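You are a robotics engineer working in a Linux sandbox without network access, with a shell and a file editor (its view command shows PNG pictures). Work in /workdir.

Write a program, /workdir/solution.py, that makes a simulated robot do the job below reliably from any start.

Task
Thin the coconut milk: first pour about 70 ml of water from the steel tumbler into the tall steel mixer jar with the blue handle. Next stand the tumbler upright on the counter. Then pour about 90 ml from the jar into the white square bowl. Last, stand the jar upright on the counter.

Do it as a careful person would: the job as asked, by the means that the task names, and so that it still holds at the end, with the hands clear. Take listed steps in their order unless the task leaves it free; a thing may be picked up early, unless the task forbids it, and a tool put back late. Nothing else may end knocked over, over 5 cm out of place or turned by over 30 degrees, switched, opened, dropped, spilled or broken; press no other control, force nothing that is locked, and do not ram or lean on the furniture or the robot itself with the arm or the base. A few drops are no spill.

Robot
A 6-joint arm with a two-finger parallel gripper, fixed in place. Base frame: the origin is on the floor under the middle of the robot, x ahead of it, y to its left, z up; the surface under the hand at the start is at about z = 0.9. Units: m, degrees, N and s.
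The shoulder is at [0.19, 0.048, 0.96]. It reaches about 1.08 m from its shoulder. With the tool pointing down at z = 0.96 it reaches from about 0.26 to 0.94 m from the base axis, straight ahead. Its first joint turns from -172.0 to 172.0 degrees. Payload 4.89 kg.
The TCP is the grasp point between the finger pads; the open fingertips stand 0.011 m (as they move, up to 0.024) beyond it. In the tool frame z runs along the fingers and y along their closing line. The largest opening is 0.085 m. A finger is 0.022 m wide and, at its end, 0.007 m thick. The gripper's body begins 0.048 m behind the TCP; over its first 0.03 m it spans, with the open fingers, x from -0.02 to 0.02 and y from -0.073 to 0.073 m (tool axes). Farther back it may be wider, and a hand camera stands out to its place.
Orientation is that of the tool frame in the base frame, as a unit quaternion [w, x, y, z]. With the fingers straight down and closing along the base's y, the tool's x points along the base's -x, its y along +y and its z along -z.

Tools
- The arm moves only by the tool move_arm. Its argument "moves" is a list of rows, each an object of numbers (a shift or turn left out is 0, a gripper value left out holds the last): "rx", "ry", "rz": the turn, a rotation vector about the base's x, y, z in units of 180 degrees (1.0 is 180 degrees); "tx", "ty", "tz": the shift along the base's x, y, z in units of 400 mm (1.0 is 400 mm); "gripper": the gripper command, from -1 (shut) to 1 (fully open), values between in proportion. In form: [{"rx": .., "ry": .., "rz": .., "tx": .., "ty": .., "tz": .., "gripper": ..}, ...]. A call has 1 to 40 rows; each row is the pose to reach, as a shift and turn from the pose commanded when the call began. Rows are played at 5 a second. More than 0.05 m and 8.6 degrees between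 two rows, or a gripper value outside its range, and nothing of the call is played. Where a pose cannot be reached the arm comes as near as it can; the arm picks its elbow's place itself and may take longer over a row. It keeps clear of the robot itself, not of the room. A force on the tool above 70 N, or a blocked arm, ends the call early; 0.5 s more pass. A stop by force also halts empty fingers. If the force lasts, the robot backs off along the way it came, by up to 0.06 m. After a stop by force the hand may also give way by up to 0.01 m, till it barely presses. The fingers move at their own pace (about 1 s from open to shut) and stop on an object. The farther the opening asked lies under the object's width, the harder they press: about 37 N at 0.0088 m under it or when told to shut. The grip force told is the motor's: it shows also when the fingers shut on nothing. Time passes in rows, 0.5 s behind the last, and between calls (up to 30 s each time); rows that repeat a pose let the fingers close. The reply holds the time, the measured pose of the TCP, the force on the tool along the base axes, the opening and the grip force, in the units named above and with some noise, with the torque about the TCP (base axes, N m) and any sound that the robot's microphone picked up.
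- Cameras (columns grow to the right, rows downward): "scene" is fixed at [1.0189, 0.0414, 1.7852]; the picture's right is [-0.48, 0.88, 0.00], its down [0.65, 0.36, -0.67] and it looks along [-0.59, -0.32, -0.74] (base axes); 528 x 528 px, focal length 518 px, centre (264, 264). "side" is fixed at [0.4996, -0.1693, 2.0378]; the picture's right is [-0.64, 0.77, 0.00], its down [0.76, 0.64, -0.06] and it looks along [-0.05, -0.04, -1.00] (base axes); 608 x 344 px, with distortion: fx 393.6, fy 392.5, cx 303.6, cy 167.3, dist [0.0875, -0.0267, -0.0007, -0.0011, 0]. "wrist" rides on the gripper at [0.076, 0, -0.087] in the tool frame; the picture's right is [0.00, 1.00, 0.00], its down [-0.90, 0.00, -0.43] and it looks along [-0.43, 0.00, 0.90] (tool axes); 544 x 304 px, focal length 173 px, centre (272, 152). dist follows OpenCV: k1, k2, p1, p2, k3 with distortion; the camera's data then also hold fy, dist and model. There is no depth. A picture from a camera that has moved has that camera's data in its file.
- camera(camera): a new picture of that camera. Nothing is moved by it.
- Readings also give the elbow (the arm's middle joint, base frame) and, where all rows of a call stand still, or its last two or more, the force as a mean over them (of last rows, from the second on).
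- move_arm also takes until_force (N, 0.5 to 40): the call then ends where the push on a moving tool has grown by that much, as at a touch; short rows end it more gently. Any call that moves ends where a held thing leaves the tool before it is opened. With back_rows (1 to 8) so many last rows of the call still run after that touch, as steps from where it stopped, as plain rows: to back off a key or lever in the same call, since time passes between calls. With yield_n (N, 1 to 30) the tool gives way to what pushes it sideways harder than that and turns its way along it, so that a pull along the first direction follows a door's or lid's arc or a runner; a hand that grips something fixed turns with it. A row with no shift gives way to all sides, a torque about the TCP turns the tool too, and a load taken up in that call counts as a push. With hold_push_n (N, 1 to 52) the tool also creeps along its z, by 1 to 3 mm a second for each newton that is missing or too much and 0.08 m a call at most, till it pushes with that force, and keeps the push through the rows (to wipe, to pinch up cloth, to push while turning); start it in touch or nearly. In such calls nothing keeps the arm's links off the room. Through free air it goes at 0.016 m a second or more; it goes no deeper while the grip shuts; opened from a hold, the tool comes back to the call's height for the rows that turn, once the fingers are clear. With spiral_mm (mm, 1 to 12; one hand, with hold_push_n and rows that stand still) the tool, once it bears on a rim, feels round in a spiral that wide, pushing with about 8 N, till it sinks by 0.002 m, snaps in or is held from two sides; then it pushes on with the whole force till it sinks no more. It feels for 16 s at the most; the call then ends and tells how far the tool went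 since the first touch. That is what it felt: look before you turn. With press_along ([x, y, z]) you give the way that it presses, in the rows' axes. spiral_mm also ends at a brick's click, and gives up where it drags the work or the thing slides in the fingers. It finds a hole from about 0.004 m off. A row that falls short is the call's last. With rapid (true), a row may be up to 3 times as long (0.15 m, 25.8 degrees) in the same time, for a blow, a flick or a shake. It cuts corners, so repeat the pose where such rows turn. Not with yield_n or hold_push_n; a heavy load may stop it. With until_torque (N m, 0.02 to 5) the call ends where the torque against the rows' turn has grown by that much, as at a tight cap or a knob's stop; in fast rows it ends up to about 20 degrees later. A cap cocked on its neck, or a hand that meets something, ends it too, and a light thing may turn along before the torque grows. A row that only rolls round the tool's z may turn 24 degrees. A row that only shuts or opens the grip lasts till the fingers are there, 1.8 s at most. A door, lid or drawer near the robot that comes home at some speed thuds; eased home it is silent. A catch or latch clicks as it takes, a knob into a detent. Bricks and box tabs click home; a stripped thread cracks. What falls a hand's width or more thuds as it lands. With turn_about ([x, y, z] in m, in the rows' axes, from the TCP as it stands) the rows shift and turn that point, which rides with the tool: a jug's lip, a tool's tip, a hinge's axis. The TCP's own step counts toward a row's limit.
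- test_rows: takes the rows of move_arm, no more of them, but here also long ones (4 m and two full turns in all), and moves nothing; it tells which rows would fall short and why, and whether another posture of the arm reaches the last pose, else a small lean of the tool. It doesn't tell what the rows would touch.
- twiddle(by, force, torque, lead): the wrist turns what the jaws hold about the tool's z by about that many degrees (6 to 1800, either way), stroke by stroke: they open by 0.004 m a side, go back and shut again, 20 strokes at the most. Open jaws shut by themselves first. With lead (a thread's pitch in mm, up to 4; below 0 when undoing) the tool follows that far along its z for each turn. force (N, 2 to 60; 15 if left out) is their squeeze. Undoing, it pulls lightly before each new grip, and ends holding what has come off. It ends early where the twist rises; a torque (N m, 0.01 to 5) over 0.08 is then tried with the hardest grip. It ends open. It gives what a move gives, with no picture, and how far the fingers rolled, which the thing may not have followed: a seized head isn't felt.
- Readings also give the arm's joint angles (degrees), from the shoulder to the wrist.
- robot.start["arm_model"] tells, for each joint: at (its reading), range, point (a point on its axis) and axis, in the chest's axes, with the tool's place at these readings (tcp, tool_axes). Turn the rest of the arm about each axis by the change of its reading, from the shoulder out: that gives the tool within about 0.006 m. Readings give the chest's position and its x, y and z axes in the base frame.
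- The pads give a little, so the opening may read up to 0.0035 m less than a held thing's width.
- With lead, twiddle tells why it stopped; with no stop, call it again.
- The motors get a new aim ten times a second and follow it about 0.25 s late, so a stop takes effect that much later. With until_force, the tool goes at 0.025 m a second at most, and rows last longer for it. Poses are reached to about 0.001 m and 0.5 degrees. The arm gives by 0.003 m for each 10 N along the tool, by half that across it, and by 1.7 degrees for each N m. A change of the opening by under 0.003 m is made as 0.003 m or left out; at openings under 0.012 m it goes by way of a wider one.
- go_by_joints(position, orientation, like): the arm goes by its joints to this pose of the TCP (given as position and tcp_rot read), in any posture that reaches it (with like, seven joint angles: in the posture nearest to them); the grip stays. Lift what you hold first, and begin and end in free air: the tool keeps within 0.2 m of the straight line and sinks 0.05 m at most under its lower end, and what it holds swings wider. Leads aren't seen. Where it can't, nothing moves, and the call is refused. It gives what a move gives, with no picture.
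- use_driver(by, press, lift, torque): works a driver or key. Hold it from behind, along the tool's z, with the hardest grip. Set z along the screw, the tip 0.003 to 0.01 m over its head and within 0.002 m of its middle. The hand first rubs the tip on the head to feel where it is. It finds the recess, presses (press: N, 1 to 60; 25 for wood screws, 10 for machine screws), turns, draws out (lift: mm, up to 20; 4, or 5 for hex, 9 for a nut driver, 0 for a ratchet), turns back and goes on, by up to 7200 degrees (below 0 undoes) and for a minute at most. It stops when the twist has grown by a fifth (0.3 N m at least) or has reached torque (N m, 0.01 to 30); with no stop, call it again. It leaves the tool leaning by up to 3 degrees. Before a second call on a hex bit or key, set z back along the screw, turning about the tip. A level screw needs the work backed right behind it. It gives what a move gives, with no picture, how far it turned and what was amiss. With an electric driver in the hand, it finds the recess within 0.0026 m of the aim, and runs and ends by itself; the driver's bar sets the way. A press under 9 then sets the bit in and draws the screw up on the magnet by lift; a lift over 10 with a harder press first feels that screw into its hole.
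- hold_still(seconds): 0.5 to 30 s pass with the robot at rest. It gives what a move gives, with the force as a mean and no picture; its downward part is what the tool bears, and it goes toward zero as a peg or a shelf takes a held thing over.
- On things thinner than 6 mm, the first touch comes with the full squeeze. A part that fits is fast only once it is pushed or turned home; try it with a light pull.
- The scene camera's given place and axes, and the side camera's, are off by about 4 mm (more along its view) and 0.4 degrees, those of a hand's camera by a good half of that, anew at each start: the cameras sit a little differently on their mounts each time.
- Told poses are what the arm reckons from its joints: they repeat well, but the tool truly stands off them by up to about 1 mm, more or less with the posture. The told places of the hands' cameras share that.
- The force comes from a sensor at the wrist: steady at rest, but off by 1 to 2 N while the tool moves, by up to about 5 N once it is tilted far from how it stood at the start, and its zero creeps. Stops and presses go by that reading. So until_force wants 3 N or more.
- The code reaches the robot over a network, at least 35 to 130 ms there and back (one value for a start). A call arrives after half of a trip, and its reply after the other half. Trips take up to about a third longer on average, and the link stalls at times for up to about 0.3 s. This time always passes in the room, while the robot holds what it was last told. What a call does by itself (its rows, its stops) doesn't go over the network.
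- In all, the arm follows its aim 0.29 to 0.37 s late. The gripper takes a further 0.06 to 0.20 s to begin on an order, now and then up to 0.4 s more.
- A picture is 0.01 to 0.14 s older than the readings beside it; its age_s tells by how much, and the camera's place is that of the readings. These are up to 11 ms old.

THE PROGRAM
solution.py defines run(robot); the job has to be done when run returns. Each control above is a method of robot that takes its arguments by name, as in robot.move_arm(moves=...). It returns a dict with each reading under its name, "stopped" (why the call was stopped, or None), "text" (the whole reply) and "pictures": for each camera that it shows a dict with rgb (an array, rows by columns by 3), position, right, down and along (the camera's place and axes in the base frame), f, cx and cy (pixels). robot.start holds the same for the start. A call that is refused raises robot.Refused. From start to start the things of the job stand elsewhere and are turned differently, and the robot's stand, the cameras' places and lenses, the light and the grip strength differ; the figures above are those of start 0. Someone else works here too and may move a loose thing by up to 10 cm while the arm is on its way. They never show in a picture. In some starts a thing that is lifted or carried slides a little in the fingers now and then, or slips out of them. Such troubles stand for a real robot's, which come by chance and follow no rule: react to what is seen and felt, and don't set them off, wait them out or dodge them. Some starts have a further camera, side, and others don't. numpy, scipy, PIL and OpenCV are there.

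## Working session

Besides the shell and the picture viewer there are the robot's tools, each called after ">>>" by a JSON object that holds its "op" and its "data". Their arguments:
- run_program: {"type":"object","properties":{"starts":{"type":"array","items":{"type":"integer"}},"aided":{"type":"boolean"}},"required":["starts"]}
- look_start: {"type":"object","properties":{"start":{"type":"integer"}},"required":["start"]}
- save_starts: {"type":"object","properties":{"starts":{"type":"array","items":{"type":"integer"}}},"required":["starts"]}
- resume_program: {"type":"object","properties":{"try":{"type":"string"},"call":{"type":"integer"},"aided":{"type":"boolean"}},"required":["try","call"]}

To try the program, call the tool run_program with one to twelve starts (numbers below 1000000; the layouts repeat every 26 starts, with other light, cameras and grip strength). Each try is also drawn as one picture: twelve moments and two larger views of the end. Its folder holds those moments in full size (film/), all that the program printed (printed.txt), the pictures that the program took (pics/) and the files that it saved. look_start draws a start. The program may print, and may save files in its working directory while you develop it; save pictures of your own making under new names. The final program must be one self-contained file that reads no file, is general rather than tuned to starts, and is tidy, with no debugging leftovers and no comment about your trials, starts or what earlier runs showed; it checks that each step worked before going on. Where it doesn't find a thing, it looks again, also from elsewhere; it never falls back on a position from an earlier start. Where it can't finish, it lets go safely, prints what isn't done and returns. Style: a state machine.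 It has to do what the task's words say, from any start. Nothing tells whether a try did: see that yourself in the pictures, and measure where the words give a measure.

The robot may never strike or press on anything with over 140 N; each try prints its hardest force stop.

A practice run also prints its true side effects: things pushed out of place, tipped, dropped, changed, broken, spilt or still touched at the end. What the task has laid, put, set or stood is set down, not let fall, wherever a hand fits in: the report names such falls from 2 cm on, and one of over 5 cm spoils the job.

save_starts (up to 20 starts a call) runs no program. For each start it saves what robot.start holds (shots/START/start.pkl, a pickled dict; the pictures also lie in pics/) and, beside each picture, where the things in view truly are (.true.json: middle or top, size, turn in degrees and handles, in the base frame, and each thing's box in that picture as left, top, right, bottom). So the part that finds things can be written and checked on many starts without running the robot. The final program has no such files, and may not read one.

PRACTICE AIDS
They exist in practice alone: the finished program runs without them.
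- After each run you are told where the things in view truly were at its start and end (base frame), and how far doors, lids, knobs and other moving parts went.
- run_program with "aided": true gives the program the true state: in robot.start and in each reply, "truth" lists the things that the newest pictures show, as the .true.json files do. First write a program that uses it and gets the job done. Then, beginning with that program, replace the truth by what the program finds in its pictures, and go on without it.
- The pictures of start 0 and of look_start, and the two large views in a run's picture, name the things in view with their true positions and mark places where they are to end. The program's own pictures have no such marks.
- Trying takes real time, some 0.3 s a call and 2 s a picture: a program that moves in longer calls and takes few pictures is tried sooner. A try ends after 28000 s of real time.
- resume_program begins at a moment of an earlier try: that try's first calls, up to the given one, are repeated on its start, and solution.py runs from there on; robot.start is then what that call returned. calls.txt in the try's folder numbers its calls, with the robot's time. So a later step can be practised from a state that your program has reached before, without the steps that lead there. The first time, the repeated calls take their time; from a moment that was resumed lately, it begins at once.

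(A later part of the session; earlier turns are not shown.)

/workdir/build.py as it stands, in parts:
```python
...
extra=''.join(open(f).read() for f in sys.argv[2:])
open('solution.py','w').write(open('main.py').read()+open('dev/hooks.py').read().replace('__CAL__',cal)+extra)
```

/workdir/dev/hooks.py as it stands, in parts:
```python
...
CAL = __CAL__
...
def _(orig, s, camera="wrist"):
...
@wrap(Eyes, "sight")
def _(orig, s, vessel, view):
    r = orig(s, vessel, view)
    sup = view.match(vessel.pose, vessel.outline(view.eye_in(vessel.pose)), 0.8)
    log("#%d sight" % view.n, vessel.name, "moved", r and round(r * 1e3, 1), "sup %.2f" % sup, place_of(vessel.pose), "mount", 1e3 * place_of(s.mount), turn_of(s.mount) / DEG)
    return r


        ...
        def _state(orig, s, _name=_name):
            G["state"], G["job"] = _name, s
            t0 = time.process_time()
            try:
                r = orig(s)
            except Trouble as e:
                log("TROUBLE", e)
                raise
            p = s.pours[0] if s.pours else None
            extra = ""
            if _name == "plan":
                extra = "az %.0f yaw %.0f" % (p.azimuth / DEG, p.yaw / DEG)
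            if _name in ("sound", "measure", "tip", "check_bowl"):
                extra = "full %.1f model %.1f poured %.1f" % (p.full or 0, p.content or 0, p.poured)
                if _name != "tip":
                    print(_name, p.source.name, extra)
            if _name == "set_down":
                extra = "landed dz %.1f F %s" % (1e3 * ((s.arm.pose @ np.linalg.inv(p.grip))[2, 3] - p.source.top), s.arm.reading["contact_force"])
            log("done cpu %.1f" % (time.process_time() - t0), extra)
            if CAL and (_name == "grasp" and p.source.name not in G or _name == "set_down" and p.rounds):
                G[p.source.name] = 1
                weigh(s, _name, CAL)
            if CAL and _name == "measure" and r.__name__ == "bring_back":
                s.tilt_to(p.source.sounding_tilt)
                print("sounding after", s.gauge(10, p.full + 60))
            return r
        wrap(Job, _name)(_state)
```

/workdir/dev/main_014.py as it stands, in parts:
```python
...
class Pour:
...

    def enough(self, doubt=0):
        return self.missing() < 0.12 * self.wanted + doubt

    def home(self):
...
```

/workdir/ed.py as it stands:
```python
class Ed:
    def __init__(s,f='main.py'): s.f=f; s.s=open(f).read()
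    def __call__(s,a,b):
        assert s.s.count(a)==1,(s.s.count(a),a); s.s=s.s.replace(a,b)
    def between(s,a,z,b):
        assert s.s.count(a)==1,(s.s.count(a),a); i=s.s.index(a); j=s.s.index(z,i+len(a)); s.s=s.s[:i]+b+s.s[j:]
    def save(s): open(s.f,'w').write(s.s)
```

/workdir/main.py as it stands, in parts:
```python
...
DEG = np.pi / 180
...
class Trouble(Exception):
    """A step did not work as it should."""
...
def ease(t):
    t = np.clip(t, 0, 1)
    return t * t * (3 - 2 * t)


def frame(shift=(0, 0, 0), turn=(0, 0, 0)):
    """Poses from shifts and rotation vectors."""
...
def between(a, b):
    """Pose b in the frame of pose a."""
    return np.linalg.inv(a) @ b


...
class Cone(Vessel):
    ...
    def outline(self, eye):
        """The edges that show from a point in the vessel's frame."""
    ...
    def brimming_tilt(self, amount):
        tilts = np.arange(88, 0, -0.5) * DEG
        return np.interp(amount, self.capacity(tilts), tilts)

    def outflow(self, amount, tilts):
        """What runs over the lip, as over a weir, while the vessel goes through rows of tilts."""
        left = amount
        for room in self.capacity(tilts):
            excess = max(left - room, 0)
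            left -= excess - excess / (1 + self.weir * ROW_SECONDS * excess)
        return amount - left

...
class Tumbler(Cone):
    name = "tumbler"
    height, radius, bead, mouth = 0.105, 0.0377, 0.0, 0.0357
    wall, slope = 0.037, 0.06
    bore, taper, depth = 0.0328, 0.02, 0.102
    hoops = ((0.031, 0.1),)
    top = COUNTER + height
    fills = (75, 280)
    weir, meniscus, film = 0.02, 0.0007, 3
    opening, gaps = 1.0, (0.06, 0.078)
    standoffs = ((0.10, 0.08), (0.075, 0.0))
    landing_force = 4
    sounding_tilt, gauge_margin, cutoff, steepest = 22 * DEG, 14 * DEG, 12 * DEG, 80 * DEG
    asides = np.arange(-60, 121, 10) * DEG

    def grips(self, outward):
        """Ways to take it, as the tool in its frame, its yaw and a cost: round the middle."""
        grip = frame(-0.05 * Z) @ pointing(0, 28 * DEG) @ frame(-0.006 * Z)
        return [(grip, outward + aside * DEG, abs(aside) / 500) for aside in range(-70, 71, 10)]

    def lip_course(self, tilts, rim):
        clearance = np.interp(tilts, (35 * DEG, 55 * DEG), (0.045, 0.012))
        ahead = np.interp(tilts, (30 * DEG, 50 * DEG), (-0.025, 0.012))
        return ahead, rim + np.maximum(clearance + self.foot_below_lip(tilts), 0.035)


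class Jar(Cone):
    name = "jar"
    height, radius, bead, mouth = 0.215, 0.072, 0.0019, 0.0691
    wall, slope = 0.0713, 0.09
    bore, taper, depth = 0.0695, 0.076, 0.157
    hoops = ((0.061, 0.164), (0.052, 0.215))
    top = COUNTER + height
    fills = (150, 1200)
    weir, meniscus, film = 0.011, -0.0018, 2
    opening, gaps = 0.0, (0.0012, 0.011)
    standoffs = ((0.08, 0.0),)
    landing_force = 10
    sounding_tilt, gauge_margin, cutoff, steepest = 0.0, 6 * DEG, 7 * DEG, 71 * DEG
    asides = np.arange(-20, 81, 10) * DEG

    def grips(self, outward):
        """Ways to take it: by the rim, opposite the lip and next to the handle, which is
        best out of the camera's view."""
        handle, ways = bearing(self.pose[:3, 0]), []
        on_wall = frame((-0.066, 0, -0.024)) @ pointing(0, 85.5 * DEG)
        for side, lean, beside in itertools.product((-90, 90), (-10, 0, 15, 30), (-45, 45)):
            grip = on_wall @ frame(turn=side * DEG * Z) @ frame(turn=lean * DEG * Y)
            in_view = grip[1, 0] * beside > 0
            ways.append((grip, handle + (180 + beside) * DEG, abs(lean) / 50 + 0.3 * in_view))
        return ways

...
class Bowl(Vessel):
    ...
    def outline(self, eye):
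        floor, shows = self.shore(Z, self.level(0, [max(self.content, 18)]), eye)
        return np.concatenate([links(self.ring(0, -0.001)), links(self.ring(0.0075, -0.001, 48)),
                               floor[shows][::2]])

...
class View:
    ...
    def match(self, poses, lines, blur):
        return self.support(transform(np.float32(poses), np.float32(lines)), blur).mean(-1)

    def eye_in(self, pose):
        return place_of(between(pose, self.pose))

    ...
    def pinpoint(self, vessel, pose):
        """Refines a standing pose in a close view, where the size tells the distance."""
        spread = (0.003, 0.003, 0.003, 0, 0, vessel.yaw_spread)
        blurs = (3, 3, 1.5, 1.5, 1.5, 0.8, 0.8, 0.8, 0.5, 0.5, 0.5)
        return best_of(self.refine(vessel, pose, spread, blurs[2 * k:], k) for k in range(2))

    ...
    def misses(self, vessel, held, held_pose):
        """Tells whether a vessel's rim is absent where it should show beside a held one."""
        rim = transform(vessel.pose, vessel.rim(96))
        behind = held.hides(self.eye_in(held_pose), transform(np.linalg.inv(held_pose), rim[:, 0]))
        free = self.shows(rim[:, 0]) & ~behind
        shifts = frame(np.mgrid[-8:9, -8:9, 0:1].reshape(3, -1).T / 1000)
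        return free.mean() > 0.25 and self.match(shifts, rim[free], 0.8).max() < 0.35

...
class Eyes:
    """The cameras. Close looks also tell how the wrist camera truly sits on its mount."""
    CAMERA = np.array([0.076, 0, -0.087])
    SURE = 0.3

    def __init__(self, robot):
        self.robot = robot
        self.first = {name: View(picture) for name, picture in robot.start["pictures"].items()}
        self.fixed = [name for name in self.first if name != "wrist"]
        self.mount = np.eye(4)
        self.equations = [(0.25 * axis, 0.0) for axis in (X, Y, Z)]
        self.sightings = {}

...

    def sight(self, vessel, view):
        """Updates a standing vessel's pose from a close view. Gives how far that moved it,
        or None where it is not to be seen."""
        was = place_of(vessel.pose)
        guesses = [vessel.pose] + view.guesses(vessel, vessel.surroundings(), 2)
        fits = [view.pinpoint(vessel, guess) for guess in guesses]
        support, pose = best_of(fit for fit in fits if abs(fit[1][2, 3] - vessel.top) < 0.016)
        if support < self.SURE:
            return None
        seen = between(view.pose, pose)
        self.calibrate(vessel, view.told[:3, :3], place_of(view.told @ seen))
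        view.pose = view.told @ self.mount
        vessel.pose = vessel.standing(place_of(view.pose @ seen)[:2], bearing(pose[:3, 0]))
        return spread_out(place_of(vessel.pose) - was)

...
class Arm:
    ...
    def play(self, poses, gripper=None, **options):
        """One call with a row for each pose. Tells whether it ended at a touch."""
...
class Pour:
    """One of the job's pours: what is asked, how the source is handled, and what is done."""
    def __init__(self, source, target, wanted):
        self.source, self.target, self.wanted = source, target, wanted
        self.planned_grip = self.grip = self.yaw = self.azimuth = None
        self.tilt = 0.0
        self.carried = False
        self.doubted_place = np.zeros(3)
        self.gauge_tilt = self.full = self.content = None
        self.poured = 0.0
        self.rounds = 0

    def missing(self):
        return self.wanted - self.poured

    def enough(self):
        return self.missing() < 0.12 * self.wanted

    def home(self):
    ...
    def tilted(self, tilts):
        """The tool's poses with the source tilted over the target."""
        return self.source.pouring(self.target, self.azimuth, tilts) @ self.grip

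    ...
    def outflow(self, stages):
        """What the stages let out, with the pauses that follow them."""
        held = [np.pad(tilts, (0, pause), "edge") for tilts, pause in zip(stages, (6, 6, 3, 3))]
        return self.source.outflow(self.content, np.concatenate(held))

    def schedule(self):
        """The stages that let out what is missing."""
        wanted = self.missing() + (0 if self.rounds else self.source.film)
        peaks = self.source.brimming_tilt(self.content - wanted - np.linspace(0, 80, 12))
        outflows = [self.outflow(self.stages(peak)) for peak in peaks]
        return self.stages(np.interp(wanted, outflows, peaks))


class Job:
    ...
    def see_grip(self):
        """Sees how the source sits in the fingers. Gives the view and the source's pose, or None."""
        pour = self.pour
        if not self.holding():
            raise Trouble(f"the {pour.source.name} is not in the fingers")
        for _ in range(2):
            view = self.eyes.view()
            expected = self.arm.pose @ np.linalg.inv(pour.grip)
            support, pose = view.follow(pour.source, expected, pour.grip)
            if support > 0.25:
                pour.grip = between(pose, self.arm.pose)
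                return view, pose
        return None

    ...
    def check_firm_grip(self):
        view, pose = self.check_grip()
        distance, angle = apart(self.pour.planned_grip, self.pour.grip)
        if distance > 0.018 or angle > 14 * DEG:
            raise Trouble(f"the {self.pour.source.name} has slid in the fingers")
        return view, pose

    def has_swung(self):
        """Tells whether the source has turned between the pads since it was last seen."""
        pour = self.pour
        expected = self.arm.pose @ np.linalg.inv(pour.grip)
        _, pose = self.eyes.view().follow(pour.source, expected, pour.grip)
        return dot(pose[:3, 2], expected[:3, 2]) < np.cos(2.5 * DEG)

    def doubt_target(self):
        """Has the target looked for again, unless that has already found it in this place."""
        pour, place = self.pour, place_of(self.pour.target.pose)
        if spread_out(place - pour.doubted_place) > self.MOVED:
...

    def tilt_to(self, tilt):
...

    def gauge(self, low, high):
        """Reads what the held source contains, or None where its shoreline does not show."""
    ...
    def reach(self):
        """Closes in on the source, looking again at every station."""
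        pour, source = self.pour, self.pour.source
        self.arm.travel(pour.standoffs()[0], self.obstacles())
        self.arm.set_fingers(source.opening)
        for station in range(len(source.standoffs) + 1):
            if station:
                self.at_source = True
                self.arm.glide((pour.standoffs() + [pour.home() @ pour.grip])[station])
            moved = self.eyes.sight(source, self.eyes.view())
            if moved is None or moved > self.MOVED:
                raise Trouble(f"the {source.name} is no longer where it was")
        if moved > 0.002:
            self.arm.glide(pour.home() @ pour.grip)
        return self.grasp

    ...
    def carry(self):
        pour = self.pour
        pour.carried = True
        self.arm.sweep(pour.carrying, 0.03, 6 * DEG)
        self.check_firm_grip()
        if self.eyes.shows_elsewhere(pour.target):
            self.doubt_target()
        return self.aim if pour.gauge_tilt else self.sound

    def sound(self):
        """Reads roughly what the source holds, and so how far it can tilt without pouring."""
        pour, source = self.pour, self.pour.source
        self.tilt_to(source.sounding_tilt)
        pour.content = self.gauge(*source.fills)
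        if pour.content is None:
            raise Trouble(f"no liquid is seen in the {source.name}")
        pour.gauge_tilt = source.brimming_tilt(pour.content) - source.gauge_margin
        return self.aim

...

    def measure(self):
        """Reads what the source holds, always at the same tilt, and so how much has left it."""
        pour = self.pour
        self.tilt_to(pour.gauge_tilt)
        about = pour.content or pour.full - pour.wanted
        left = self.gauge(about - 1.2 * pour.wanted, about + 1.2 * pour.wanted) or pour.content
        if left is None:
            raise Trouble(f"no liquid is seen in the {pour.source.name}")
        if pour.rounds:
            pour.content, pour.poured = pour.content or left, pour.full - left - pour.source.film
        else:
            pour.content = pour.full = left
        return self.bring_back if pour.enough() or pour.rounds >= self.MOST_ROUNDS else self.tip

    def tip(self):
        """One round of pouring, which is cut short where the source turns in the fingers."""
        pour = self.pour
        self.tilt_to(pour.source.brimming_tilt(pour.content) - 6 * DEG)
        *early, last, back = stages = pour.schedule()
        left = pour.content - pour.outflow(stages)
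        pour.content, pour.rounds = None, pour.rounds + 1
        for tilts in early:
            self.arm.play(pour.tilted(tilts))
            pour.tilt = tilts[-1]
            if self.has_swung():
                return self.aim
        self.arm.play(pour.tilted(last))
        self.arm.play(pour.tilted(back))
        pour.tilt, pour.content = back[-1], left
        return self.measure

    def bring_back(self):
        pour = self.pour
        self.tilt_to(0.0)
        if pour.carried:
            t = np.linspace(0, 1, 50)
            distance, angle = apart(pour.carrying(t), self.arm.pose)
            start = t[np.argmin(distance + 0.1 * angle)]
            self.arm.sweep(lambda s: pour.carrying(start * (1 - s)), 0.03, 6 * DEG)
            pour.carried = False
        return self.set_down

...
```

View /workdir/view/a.png

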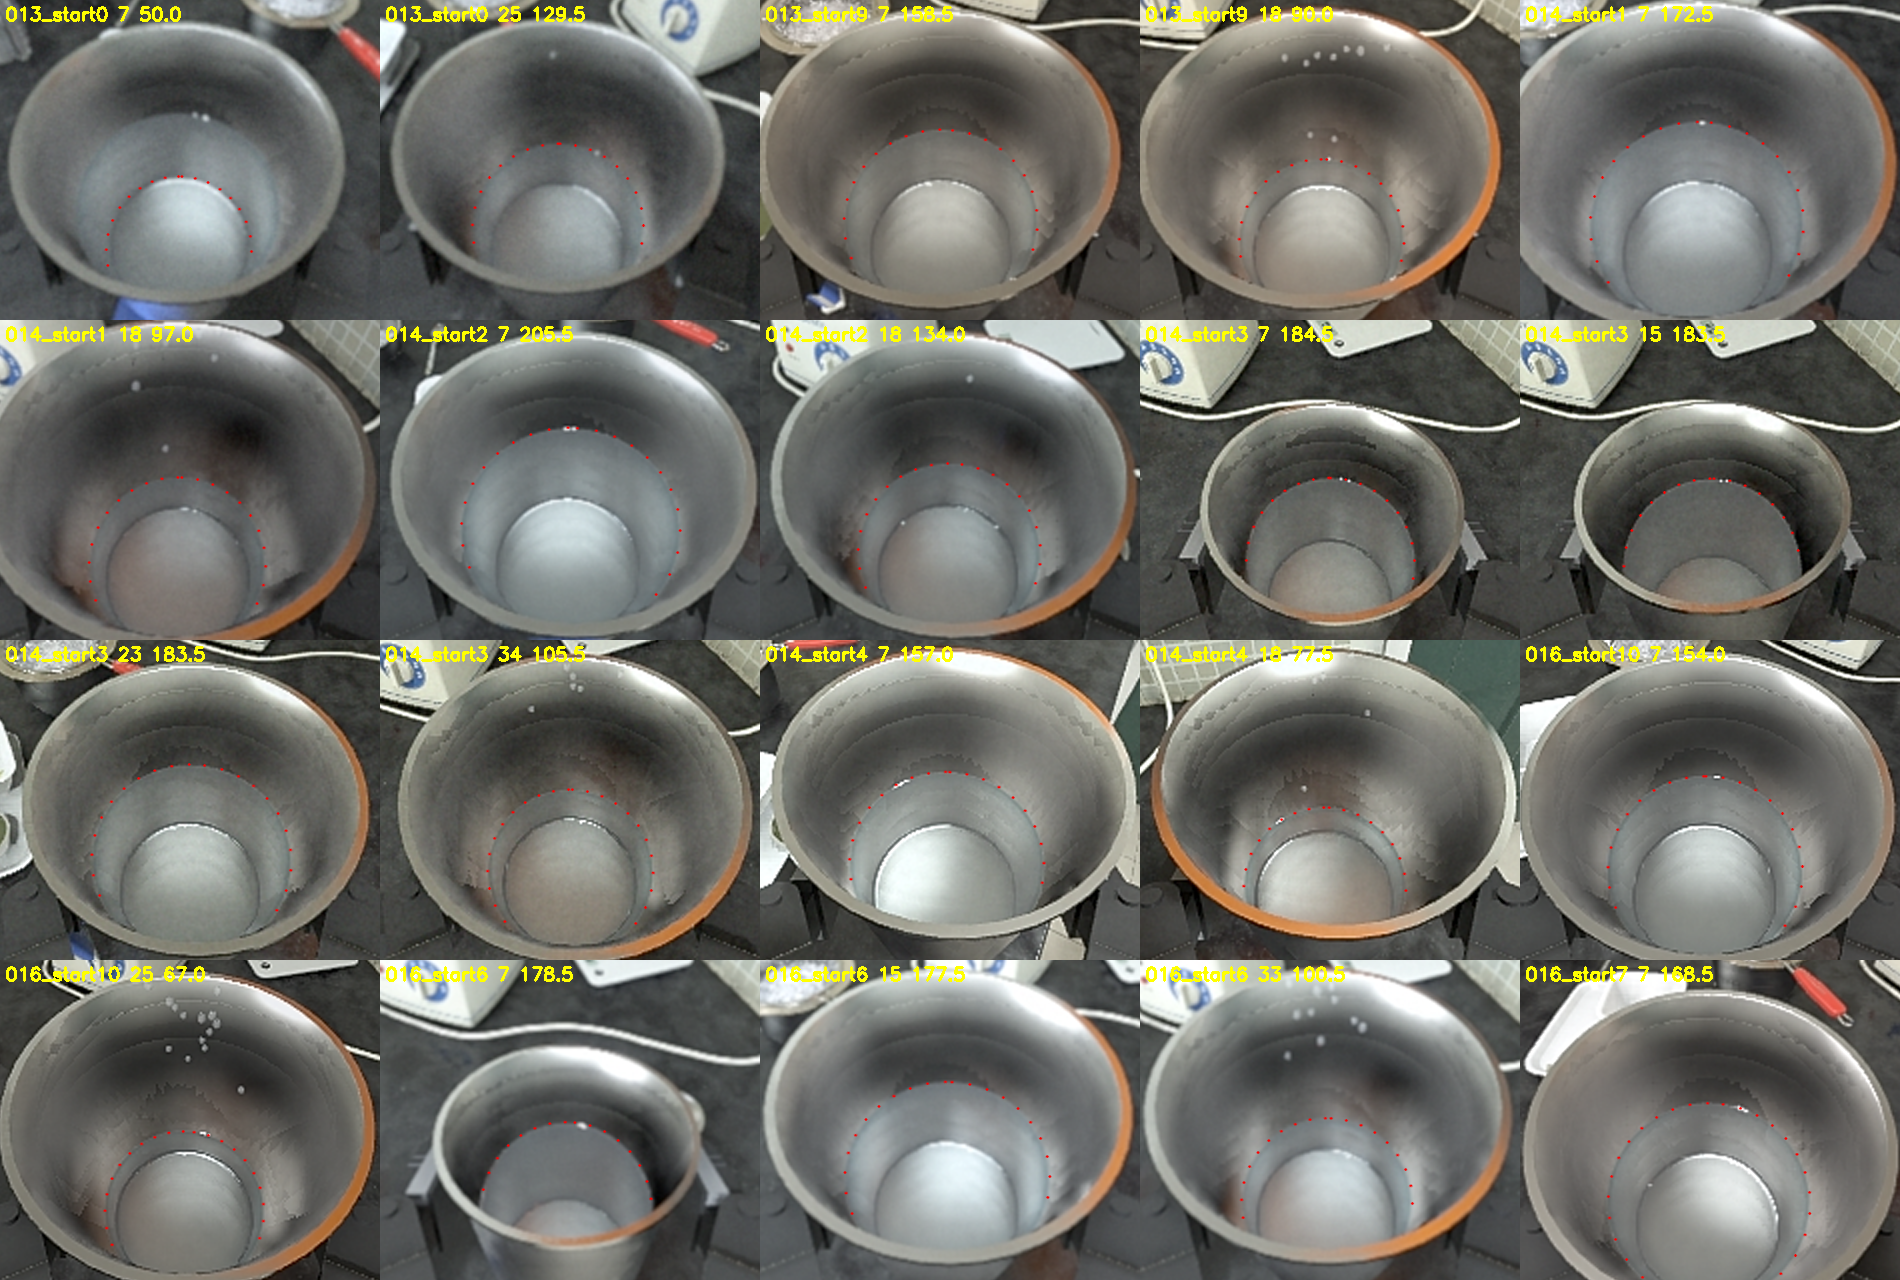

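```bash
cd /workdir && grep -h "schedule" runs/016_start{6,7,8,10}/log.txt; cat > /tmp/e.py <<'E'
from ed import Ed
rep=Ed('main.py')
rep('''    sounding_tilt, gauge_margin, cutoff, steepest = 22 * DEG, 14 * DEG, 12 * DEG, 80 * DEG
''','''    gauge_tilt, cutoff, steepest = 22 * DEG, 12 * DEG, 80 * DEG
''')
rep('''    sounding_tilt, gauge_margin, cutoff, steepest = 0.0, 6 * DEG, 7 * DEG, 71 * DEG
''','''    gauge_tilt, cutoff, steepest = 0.0, 7 * DEG, 70 * DEG
''')
rep('''        self.gauge_tilt = self.full = self.content = None
''','''        self.full = self.content = None
''')
rep('''        for side, lean, beside in itertools.product((-90, 90), (-10, 0, 15, 30), (-45, 45)):
            grip = on_wall @ frame(turn=side * DEG * Z) @ frame(turn=lean * DEG * Y)
            in_view = grip[1, 0] * beside > 0
            ways.append((grip, handle + (180 + beside) * DEG, abs(lean) / 50 + 0.3 * in_view))
''','''        for side, lean, beside in itertools.product((-90, 90), (-8, 0), (-70, -45, 45, 70)):
            grip = on_wall @ frame(turn=side * DEG * Z) @ frame(turn=lean * DEG * Y)
            in_view = grip[1, 0] * beside > 0
            cost = abs(lean) / 4 + abs(beside) / 50 + 0.5 * in_view
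            ways.append((grip, handle + (180 + beside) * DEG, cost))
''')
rep('''        return self.aim if pour.gauge_tilt else self.sound
''','''        return self.measure if pour.content is None else self.aim
''')
rep.between('''    def sound(self):''','''    def bring_back(self):''','''    def measure(self):
        """Reads what the source holds, and so how much has left it."""
        pour, source = self.pour, self.pour.source
        self.tilt_to(source.gauge_tilt)
        span = (pour.full - 1.8 * pour.wanted, pour.full + 15) if pour.full else source.fills
        left = self.gauge(*span) or pour.content
        if left is None:
            raise Trouble(f"no liquid is seen in the {source.name}")
        pour.full, pour.content = pour.full or left, pour.content or left
        pour.poured = pour.full - left - source.film if pour.rounds else 0.0
        done = pour.enough(source.gauge_error) or pour.rounds >= self.MOST_ROUNDS
        return self.bring_back if done else self.aim

    def aim(self):
        """Tilts till the liquid is near the lip, and makes sure that the target is below."""
        pour = self.pour
        brink = pour.source.brimming_tilt(pour.content) - 7 * DEG
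        self.tilt_to(brink)
        view, pose = self.check_firm_grip()
        if view.misses(pour.target, pour.source, pose):
            self.doubt_target()
        self.tilt_to(brink)
        return self.tip

    def tip(self):
        """One round of pouring, which is cut short where the source turns in the fingers."""
        pour = self.pour
        *early, last, back = stages = pour.schedule()
        left = pour.content - pour.outflow(stages)
        pour.content, pour.rounds = None, pour.rounds + 1
        for tilts in early:
            self.arm.play(pour.tilted(tilts))
            pour.tilt = tilts[-1]
            if self.has_swung():
                return self.measure
        self.arm.play(pour.tilted(last))
        self.arm.play(pour.tilted(back))
        pour.tilt, pour.content = back[-1], left
        return self.measure

''')
rep('''    def enough(self):
        return self.missing() < 0.12 * self.wanted
''','''    def enough(self, doubt=0):
        return self.missing() < 0.12 * self.wanted + doubt
''')
rep("weir, meniscus, film = 0.02, 0.0007, 3","weir, meniscus, film, gauge_error = 0.02, 0.0007, 3, 0")
rep("weir, meniscus, film = 0.011, -0.0018, 2","weir, meniscus, film, gauge_error = 0.011, 0.0, 2, 16")
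rep('''    SURE = 0.3
''','''    SURE, SURE_IN_HAND = 0.3, 0.15
''')
rep('''    def sight(self, vessel, view):''','''    def sight(self, vessel, view, in_hand=False):''')
rep('''        if support < self.SURE:''','''        if support < (self.SURE_IN_HAND if in_hand else self.SURE):''')
rep('''            if support > 0.25:
''','''            if support > Eyes.SURE_IN_HAND:
''')
rep('''            moved = self.eyes.sight(source, self.eyes.view())
            if moved is None or moved > self.MOVED:
                raise''','''            moved = self.eyes.sight(source, self.eyes.view(), station == len(source.standoffs))
            if moved is None or moved > self.MOVED:
                raise''')
rep.save()
rep=Ed('dev/hooks.py')
rep('''def _(orig, s, vessel, view):
    r = orig(s, vessel, view)
    sup = view.match(vessel.pose, vessel.outline(view.eye_in(vessel.pose)), 0.8)''','''def _(orig, s, vessel, view, *a):
    r = orig(s, vessel, view, *a)
    sup = view.pinpoint(vessel, vessel.pose)[0]''')
rep('''            if CAL and _name == "measure" and r.__name__ == "bring_back":
                s.tilt_to(p.source.sounding_tilt)
                print("sounding after", s.gauge(10, p.full + 60))
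''','')
rep.save()
E
PYTHONPATH=. python3 /tmp/e.py
```

```text
 175.9 tip            schedule content 176.5 missing 70.0 from 46.5 brim 52.5 [53.97 61.48 67.48 51.63]
 139.0 tip            schedule content 172.0 missing 70.0 from 47.3 brim 53.3 [54.81 62.25 68.19 52.32]
 400.0 tip            schedule content 471.5 missing 90.0 from 55.5 brim 61.5 [61.92 64.08 65.82 57.5 ]
 150.2 tip            schedule content 151.0 missing 70.0 from 50.9 brim 56.9 [58.41 65.8  71.72 55.64]
 398.0 tip            schedule content 467.0 missing 90.0 from 55.6 brim 61.6 [62.06 64.24 65.98 57.66]
 414.9 tip            schedule content 375.0 missing 12.5 from 58.7 brim 64.7 [64.84 65.38 65.81 58.18]
 146.8 tip            schedule content 150.5 missing 70.0 from 51.0 brim 57.0 [58.49 65.89 71.81 55.72]
 414.9 tip            schedule content 490.5 missing 90.0 from 54.9 brim 60.9 [61.3  63.43 65.13 56.85]
```

```bash
cd /workdir && cat > c18.py <<'E'
from main import *
def out(V,c,ends):
    p=Pour(V,None,0); p.content=c; e=np.array(ends)*DEG
    return p.outflow([a+(b-a)*ease(np.arange(1,8)/7) for a,b in zip(e,e[1:])])
T=[(180,[46.5,53.97,61.48,67.48,51.63],103.5),(171,[47.3,54.81,62.25,68.19,52.32],102),(158,[50.9,58.41,65.8,71.72,55.64],75.5),(156.5,[51,58.49,65.89,71.81,55.72],73)]
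J=[(512.5,[55.5,61.92,64.08,65.82,57.5],397.5),(510.5,[54.9,61.3,63.43,65.13,56.85],415)]
if __name__=='__main__':
  for V,D,ms in((Tumbler(),T,(.0007,.001,.0012,.0015)),(Jar(),J,(-.0006,-.0004,-.0002,0))):
    for m in ms:
        V.meniscus=m; print(V.name,m,[round(c-out(V,c,e)-l,1) for c,e,l in D])
E
python3 c18.py; grep -h "tip.*follow" runs/016_start{6,7,8,10}/log.txt | cut -c1-110
```

```text
tumbler 0.0007 [np.float64(0.0), np.float64(-3.0), np.float64(2.5), np.float64(4.5)]
tumbler 0.001 [np.float64(1.7), np.float64(-1.4), np.float64(4.0), np.float64(6.0)]
tumbler 0.0012 [np.float64(2.8), np.float64(-0.3), np.float64(5.0), np.float64(7.0)]
tumbler 0.0015 [np.float64(4.5), np.float64(1.4), np.float64(6.6), np.float64(8.6)]
jar -0.0006 [np.float64(1.7), np.float64(3.5)]
jar -0.0004 [np.float64(5.0), np.float64(6.8)]
jar -0.0002 [np.float64(8.3), np.float64(10.2)]
jar 0 [np.float64(11.6), np.float64(13.5)]
 178.0 tip            #25 follow sup 0.69 d [0.5 0.5 0.4] [-0.35 -0.03 -0.  ] tilt 53.93 gap 0.0671 35.5 F [0.
 180.5 tip            #26 follow sup 0.62 d [0.1 0.8 0.5] [-0.39 -0.17 -0.  ] tilt 61.31 gap 0.0671 35.7 F [0.
 141.2 tip            #17 follow sup 0.90 d [ 0.6 -0.6  0.1] [ 0.24  0.05 -0.02] tilt 54.85 gap 0.0673 37.5 F 
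 143.8 tip            #18 follow sup 0.87 d [ 0.5 -0.6  0.5] [ 0.2  -0.07  0.  ] tilt 62.17 gap 0.0673 36.8 F 
 402.2 tip            #41 follow sup 0.55 d [-0.7  0.4 -0. ] [ 0.36 -0.49 -0.  ] tilt 61.43 gap 0.0029 33.7 F 
 404.8 tip            #42 follow sup 0.51 d [-1.2  0.1 -0.4] [ 0.32 -0.19 -0.28] tilt 63.89 gap 0.0029 34.5 F 
 152.4 tip            #17 follow sup 0.66 d [-0.4 -0.1 -0. ] [0.12 0.17 0.  ] tilt 58.58 gap 0.0681 35.8 F [-0
 155.2 tip            #18 follow sup 0.62 d [ 0.3 -0.3  0.1] [0.1  0.28 0.  ] tilt 66.09 gap 0.0681 35.9 F [-0
 400.1 tip            #54 follow sup 0.53 d [0.  0.1 0.5] [-0.14 -0.38  0.  ] tilt 61.68 gap 0.0069 36.6 F [-3
 402.9 tip            #55 follow sup 0.46 d [-1.   0.2  0.3] [-0.5   0.07  0.  ] tilt 64.31 gap 0.0069 36.6 F 
 417.1 tip            #59 follow sup 0.49 d [ 0.5 -0.3  1.6] [-0.2 -0.2  0. ] tilt 64.64 gap 0.0069 36.4 F [-3
 419.9 tip            #60 follow sup 0.53 d [-0.5 -0.3  1.3] [-0.17 -0.05  0.  ] tilt 65.33 gap 0.0069 36.5 F 
 149.0 tip            #17 follow sup 0.78 d [-0.2 -0.2  0.6] [0.11 0.31 0.  ] tilt 58.80 gap 0.0672 21.8 F [-0
 151.6 tip            #18 follow sup 0.83 d [-0.2 -0.4  0.7] [ 0.04  0.26 -0.  ] tilt 66.15 gap 0.0672 21.7 F 
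 417.0 tip            #44 follow sup 0.42 d [1.1 0.7 0.5] [ 0.37 -0.62  0.  ] tilt 60.68 gap 0.0028 18.1 F [-1
 419.7 tip            #45 follow sup 0.40 d [-0.6 -0.2  0.4] [-0.31  0.09  0.  ] tilt 63.52 gap 0.0032 17.8 F 
```

```bash
cd /workdir && wc -l main.py && sed -n 1,420p main.py
```

```text
1126 main.py
"""Thins the coconut milk: water from the tumbler into the jar, then from the jar into the bowl.

The vessels are found, and followed in the fingers, by matching their outlines to the edges in
the pictures. What a vessel holds is read from the shoreline of its liquid, and a model of the
flow over the lip gives the tilt that lets out the wanted amount. Poses are 4 x 4 matrices. A
vessel's frame has its origin in the middle of the rim, z up its axis and x toward the lip.
"""
import itertools

import cv2
import numpy as np
from scipy.spatial.transform import Rotation

DEG = np.pi / 180
X, Y, Z = np.eye(3)
COUNTER = 0.9
COUNTER_AREA = ((0.25, -1.0), (1.05, 0.45))
ROW_SECONDS = 0.2
ROWS_PER_CALL = 40


class Trouble(Exception):
    """A step did not work as it should."""


# ---------------------------------------------------------------- geometry

def unit(vectors):
    return vectors / np.linalg.norm(vectors, axis=-1, keepdims=True)


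def dot(a, b):
    return (a * b).sum(-1)


def heading(angle):
    return np.stack([np.cos(angle), np.sin(angle), np.zeros_like(angle, float)], -1)


def bearing(vector):
    return np.arctan2(vector[..., 1], vector[..., 0])


def spread_out(vector):
    """The horizontal length of a vector."""
    return np.hypot(vector[..., 0], vector[..., 1])


def ease(t):
    t = np.clip(t, 0, 1)
    return t * t * (3 - 2 * t)


def frame(shift=(0, 0, 0), turn=(0, 0, 0)):
    """Poses from shifts and rotation vectors."""
    shift, turn = np.broadcast_arrays(np.array(shift, float), np.array(turn, float))
    poses = np.zeros(shift.shape[:-1] + (4, 4))
    turns = Rotation.from_rotvec(turn.reshape(-1, 3).copy()).as_matrix()
    poses[..., :3, :3] = turns.reshape(shift.shape + (3,))
    poses[..., :3, 3] = shift
    poses[..., 3, 3] = 1
    return poses


def place_of(pose):
    return pose[..., :3, 3]


def turn_of(pose):
    return Rotation.from_matrix(pose[..., :3, :3]).as_rotvec()


def between(a, b):
    """Pose b in the frame of pose a."""
    return np.linalg.inv(a) @ b


def apart(a, b):
    """The distance and the angle between poses."""
    step = between(a, b)
    return np.linalg.norm(place_of(step), axis=-1), np.linalg.norm(turn_of(step), axis=-1)


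def shares_of(step, shares):
    """Parts of a step from one pose to another."""
    return frame(shares[:, None] * place_of(step), shares[:, None] * turn_of(step))


def transform(poses, points):
    """All of the points under each of the poses."""
    moved = points.reshape(-1, 3) @ poses[..., :3, :3].swapaxes(-1, -2) + poses[..., None, :3, 3]
    return moved.reshape(poses.shape[:-2] + points.shape)


def pointing(azimuth, pitch):
    """The tool pitched down toward an azimuth, with its camera on the upper side."""
    return frame(turn=azimuth * Z) @ frame(turn=(np.pi / 2 + pitch) * Y) @ frame(turn=np.pi * Z)


def dashes(points, directions):
    """Short line segments through the points."""
    return np.stack([points - 2e-4 * directions, points + 2e-4 * directions], -2)


def links(points):
    """The line segments of a closed curve."""
    return np.stack([points, np.roll(points, 1, -2)], -2)


def compass(count):
    return heading((np.arange(count) + 0.5) * 2 * np.pi / count)


# ---------------------------------------------------------------- the vessels

class Vessel:
    """Lengths are in m and amounts in ml."""
    pose = None
    inspected = False
    yaws = (0.0,)
    yaw_spread = 0.0

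    def standing(self, xy, yaw=0.0):
        places = np.concatenate([xy, np.full(np.shape(xy)[:-1] + (1,), self.top)], -1)
        return frame(places, yaw * Z)

    def could_be_at(self, view, poses):
        return np.ones(len(poses), bool)

    def level(self, tilt, amounts):
        levels = np.linspace(-self.depth - 0.01, 0, 300)
        return np.interp(amounts, self.amount(tilt, levels), levels)

    def surroundings(self):
        """The area within which someone may have moved it."""
        return place_of(self.pose)[:2] + np.array([[-0.13], [0.13]])

    def obstacles(self):
        """Upright cylinders round the vessel, as x, y, top and radius."""
        return [(*place_of(self.pose), self.radius)]


class Cone(Vessel):
    """A round vessel. From the rim down, its outer radius (wall) narrows by slope and its inner
    radius (bore) by taper. Hoops are circles that show on the outside, as radius and depth."""

    def rim(self, count=32):
        return links(self.radius * compass(count))

    def outline(self, eye):
        """The edges that show from a point in the vessel's frame."""
        out = compass(96)
        along = np.cross(Z, out)
        bead = (self.radius - self.bead) * out - 0.7 * self.bead * Z
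        parts = [dashes(bead + self.bead * unit(np.cross(along, eye - bead)), along),
                 dashes(self.mouth * out, along)]
        wall_at_eye = self.wall + self.slope * eye[2]
        for radius, depth in self.hoops:
            parts.append(dashes(radius * out - depth * Z, along)[out @ eye > wall_at_eye])
        if wall_at_eye < spread_out(eye):
            z = -self.depth * np.linspace(0.3, 0.97, 16)[:, None]
            for side in (-1, 1):
                flank = heading(bearing(eye) + side * np.arccos(wall_at_eye / spread_out(eye)))
                parts.append(dashes((self.wall + self.slope * z) * flank + z * Z,
                                    self.slope * flank + Z))
        return np.concatenate(parts)

    def amount(self, tilt, level):
        """What the tilted vessel holds up to a level above the middle of its rim."""
        tilt, level = np.maximum(tilt, 0.01)[..., None], np.asarray(level)[..., None]
        z = -self.depth * (np.arange(200) + 0.5) / 200
        r = self.bore + self.taper * z
        cut = np.clip((level - z * np.cos(tilt)) / (r * np.sin(tilt)), -1, 1)
        areas = r * r * (np.arccos(-cut) + cut * np.sqrt(1 - cut * cut))
        return 1e6 * self.depth * areas.mean(-1)

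    def capacity(self, tilt):
        return self.amount(tilt, self.meniscus - self.mouth * np.sin(tilt))

    def brimming_tilt(self, amount):
        tilts = np.arange(88, 0, -0.5) * DEG
        return np.interp(amount, self.capacity(tilts), tilts)

    def outflow(self, amount, tilts):
        """What runs over the lip, as over a weir, while the vessel goes through rows of tilts."""
        left = amount
        for room in self.capacity(tilts):
            excess = max(left - room, 0)
            left -= excess - excess / (1 + self.weir * ROW_SECONDS * excess)
        return amount - left

    def shore(self, up, levels, eye):
        """The liquid's edge for each level, and which parts of it show through the mouth."""
        out = compass(240)
        z = (levels[:, None] - self.bore * out @ up) / (self.taper * out @ up + up[2])
        points = (self.bore + self.taper * z)[..., None] * out + z[..., None] * Z
        crossing = eye + (points - eye) * (eye[2] / (eye[2] - np.minimum(z, 0)))[..., None]
        shows = (z < -0.001) & (z > -self.depth) & (spread_out(crossing) < self.mouth - 0.0015)
        return links(points), shows

    def hides(self, eye, points):
        """Which points lie behind the vessel, all in its frame."""
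        way = eye + np.linspace(0, 1, 60)[:, None, None] * (points - eye)
        within = (way[..., 2] < 0.003) & (way[..., 2] > -self.height)
        return (within & (spread_out(way) < self.radius + 0.002)).any(0)

    def pouring(self, target, azimuth, tilts):
        """Poses that keep the lip over the target and the body just clear of what is below."""
        tilts = np.asarray(tilts, float)[..., None]
        ahead, height = self.lip_course(tilts, target.top)
        lip = place_of(target.pose) * (1, 1, 0) + ahead * heading(azimuth) + height * Z
        return frame(lip, azimuth * Z) @ frame(turn=tilts * Y) @ frame(-self.radius * X)

    def foot_below_lip(self, tilts):
        return self.height * np.cos(tilts) - (self.radius - self.hoops[-1][0]) * np.sin(tilts)


class Tumbler(Cone):
    name = "tumbler"
    height, radius, bead, mouth = 0.105, 0.0377, 0.0, 0.0357
    wall, slope = 0.037, 0.06
    bore, taper, depth = 0.0328, 0.02, 0.102
    hoops = ((0.031, 0.1),)
    top = COUNTER + height
    fills = (75, 280)
    weir, meniscus, film, gauge_error = 0.02, 0.0007, 3, 0
    opening, gaps = 1.0, (0.06, 0.078)
    standoffs = ((0.10, 0.08), (0.075, 0.0))
    landing_force = 4
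    gauge_tilt, cutoff, steepest = 22 * DEG, 12 * DEG, 80 * DEG
    asides = np.arange(-60, 121, 10) * DEG

    def grips(self, outward):
        """Ways to take it, as the tool in its frame, its yaw and a cost: round the middle."""
        grip = frame(-0.05 * Z) @ pointing(0, 28 * DEG) @ frame(-0.006 * Z)
        return [(grip, outward + aside * DEG, abs(aside) / 500) for aside in range(-70, 71, 10)]

    def lip_course(self, tilts, rim):
        clearance = np.interp(tilts, (35 * DEG, 55 * DEG), (0.045, 0.012))
        ahead = np.interp(tilts, (30 * DEG, 50 * DEG), (-0.025, 0.012))
        return ahead, rim + np.maximum(clearance + self.foot_below_lip(tilts), 0.035)


class Jar(Cone):
    name = "jar"
    height, radius, bead, mouth = 0.215, 0.072, 0.0019, 0.0691
    wall, slope = 0.0713, 0.09
    bore, taper, depth = 0.0695, 0.076, 0.157
    hoops = ((0.061, 0.164), (0.052, 0.215))
    top = COUNTER + height
    fills = (150, 1200)
    weir, meniscus, film, gauge_error = 0.011, 0.0, 2, 16
    opening, gaps = 0.0, (0.0012, 0.011)
    standoffs = ((0.08, 0.0),)
    landing_force = 10
    gauge_tilt, cutoff, steepest = 0.0, 7 * DEG, 70 * DEG
    asides = np.arange(-20, 81, 10) * DEG

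    def grips(self, outward):
        """Ways to take it: by the rim, opposite the lip and next to the handle, which is
        best out of the camera's view."""
        handle, ways = bearing(self.pose[:3, 0]), []
        on_wall = frame((-0.066, 0, -0.024)) @ pointing(0, 85.5 * DEG)
        for side, lean, beside in itertools.product((-90, 90), (-8, 0), (-70, -45, 45, 70)):
            grip = on_wall @ frame(turn=side * DEG * Z) @ frame(turn=lean * DEG * Y)
            in_view = grip[1, 0] * beside > 0
            cost = abs(lean) / 4 + abs(beside) / 50 + 0.5 * in_view
            ways.append((grip, handle + (180 + beside) * DEG, cost))
        return ways

    def lip_course(self, tilts, rim):
        clearance = np.interp(tilts, (0, 50 * DEG), (0.06, 0.025))
        over_counter = COUNTER + clearance + self.foot_below_lip(tilts)
        over_rim = rim + 0.012 + 0.085 / np.tan(np.maximum(tilts, 45 * DEG) + self.slope)
        return np.interp(tilts, (0, 50 * DEG), (-0.11, -0.008)), np.maximum(over_counter, over_rim)

    def obstacles(self):
        return super().obstacles() + [(*transform(self.pose, np.array([0.105, 0, -0.01])), 0.025)]

    def find_handle(self, view):
        """Turns the jar's frame toward its blue handle, given a view from above."""
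        angles = np.arange(0, 360, 3) * DEG
        patch = np.array(list(itertools.product((0.088, 0.1, 0.112), (-0.012, 0, 0.012), [-0.02])))
        poses = frame(place_of(self.pose), angles[:, None] * Z)
        red, green, blue = view.colours(transform(poses, patch)).T
        share = (blue > 1.25 * red + 12).mean(0)
        if share.max() < 0.5:
            return False
        near = np.cos(angles - angles[share.argmax()]) > 0.85
        self.pose = frame(place_of(self.pose), bearing((share * near) @ heading(angles)) * Z)
        return True


class Bowl(Vessel):
    name = "bowl"
    radius, depth = 0.082, 0.054
    top = COUNTER + 0.058
    content = 0.0
    yaws = np.arange(0, 180, 12) * DEG
    yaw_spread = 4 * DEG

    @staticmethod
    def ring(inset, z, count=96):
        """A rounded rectangle that lies so far inside the rim's outer edge."""
        out = compass(count)
        a, b, r = 0.0676 - inset, 0.0623 - inset, 0.024 - 0.38 * inset
        c, s = np.abs(out[:, 0]), np.abs(out[:, 1])
        to_hub, past_hub = (a - r) * c + (b - r) * s, (a - r) * s - (b - r) * c
        corner = to_hub + np.sqrt(np.maximum(r * r - past_hub ** 2, 0))
        reach = np.where(a * s < (b - r) * c, a / c, np.where(b * c < (a - r) * s, b / s, corner))
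        return reach[..., None] * out + np.asarray(z)[..., None] * Z

    @staticmethod
    def inset(z):
        return 0.0075 - 0.357 * z

    def rim(self, count=32):
        return links(self.ring(0, -0.001, count))

    def outline(self, eye):
        floor, shows = self.shore(Z, self.level(0, [max(self.content, 18)]), eye)
        return np.concatenate([links(self.ring(0, -0.001)), links(self.ring(0.0075, -0.001, 48)),
                               floor[shows][::2]])

    def could_be_at(self, view, poses):
        colours = view.colours(transform(poses, 0.048 * compass(8)))
        white = (colours.min(-1) > 70) & (colours.min(-1) > 0.7 * colours.max(-1))
        return white.mean(-1) > 0.7

    def amount(self, tilt, level):
        z = np.linspace(-self.depth, level, 20)
        inset = self.inset(z)
        areas = 4 * (0.0676 - inset) * (0.0623 - inset) - (4 - np.pi) * (0.024 - 0.38 * inset) ** 2
        return 1e6 * (level + self.depth) * areas.mean(0)

    def shore(self, up, levels, eye):
        z = levels[:, None]
        points = self.ring(self.inset(z), z)
        crossing = eye + (points - eye) * (eye[2] / (eye[2] - z))[..., None]
        return links(points), (np.abs(crossing[..., :2]) < (0.058, 0.053)).all(-1)


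# ---------------------------------------------------------------- seeing

class View:
    """One picture with its camera. A support is a measure, up to about 1, of how well
    the picture's edges bear out some lines."""

    def __init__(self, picture, mount=np.eye(4)):
        self.rgb = np.asarray(picture["rgb"], np.float32)
        axes = np.column_stack([picture["right"], picture["down"], picture["along"]])
        self.told = frame(picture["position"], Rotation.from_matrix(axes).as_rotvec())
        self.pose = self.told @ mount
        self.focal = np.float32([picture["f"], picture.get("fy") or picture["f"]])
        self.centre = np.float32([picture["cx"], picture["cy"]]) - 0.5
        self.distortion = picture.get("dist")
        self.edge_maps = {0: self.thin_edges()}

    def thin_edges(self):
        """Edges at double size, as their strength times cosine and sine of twice their angle."""
        image = cv2.resize(np.sqrt(self.rgb + 8), None, fx=2, fy=2, interpolation=cv2.INTER_CUBIC)
        image = cv2.GaussianBlur(4 * image, (0, 0), 1.3)
        planes = np.dstack([image.mean(2), 0.35 * (image[..., 0] - image[..., 2])])
        doubled = ((cv2.Sobel(planes, -1, 1, 0) + 1j * cv2.Sobel(planes, -1, 0, 1)) ** 2).sum(2)
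        slope = np.sqrt(doubled)
        size = np.abs(slope)
        crest = cv2.Canny(np.int16(200 * slope.real), np.int16(200 * slope.imag), 1, 1,
                          L2gradient=True) > 0
        doubled *= crest / ((size + 3) * (np.maximum(abs(slope.real), abs(slope.imag)) + 1e-6))
        return np.dstack([doubled.real, doubled.imag]).astype(np.float32)

    def pixels(self, points):
        camera = np.float32(self.pose)
        rays = (np.float32(points) - place_of(camera)) @ camera[:3, :3]
        flat = rays[..., :2] / np.maximum(rays[..., 2:], 1e-3)
        if self.distortion is not None:
            k1, k2, _, _, k3 = np.float32(self.distortion)
            r2 = np.minimum(dot(flat, flat), 1.5)[..., None]
            flat = flat * (1 + r2 * (k1 + r2 * (k2 + r2 * k3)))
        return flat * self.focal + self.centre

    def shows(self, points):
        pixels = self.pixels(points)
        return ((pixels > 0) & (pixels < self.rgb.shape[1::-1])).all(-1)

    @staticmethod
    def sample(image, pixels):
        rows = pixels.reshape(-1, pixels.shape[-2], 2)
        parts = [cv2.remap(image, rows[i:i + 30000], None, cv2.INTER_LINEAR)
                 for i in range(0, len(rows), 30000)]
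        return np.concatenate(parts).reshape(pixels.shape[:-1] + (-1,))

    def colours(self, points):
        return self.sample(self.rgb, self.pixels(points))

    def support(self, lines, blur):
        if blur not in self.edge_maps:
            self.edge_maps[blur] = 5 * blur * cv2.GaussianBlur(self.edge_maps[0], (0, 0), 2 * blur)
        start, end = self.pixels(lines[..., 0, :]), self.pixels(lines[..., 1, :])
        edges = self.sample(self.edge_maps[blur], start + end + 0.5)
        u, v = np.moveaxis(end - start, -1, 0)
        return (edges[..., 0] * (v * v - u * u) - edges[..., 1] * 2 * u * v) / (u * u + v * v + 1e-9)

    def match(self, poses, lines, blur):
        return self.support(transform(np.float32(poses), np.float32(lines)), blur).mean(-1)

    def eye_in(self, pose):
        return place_of(between(pose, self.pose))

    def refine(self, vessel, pose, spread, blurs, seed=0):
        """The best supported pose near a guess, by an ever narrower random search."""
        lines = vessel.outline(self.eye_in(pose))
        random = np.random.default_rng(seed)
        mean, scatter = np.zeros(6), np.diag(spread)
        for blur in blurs:
            steps = mean + random.standard_normal((160, 6)) @ scatter
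            supports = self.match(pose @ frame(steps[:, :3], steps[:, 3:]), lines, blur)
            best = steps[np.argsort(-supports)[:16]]
            offsets = best - (mean + best.mean(0)) / 2
            scatter = np.linalg.qr(np.vstack([0.23 * offsets, 0.39 * scatter]), mode="r")
```

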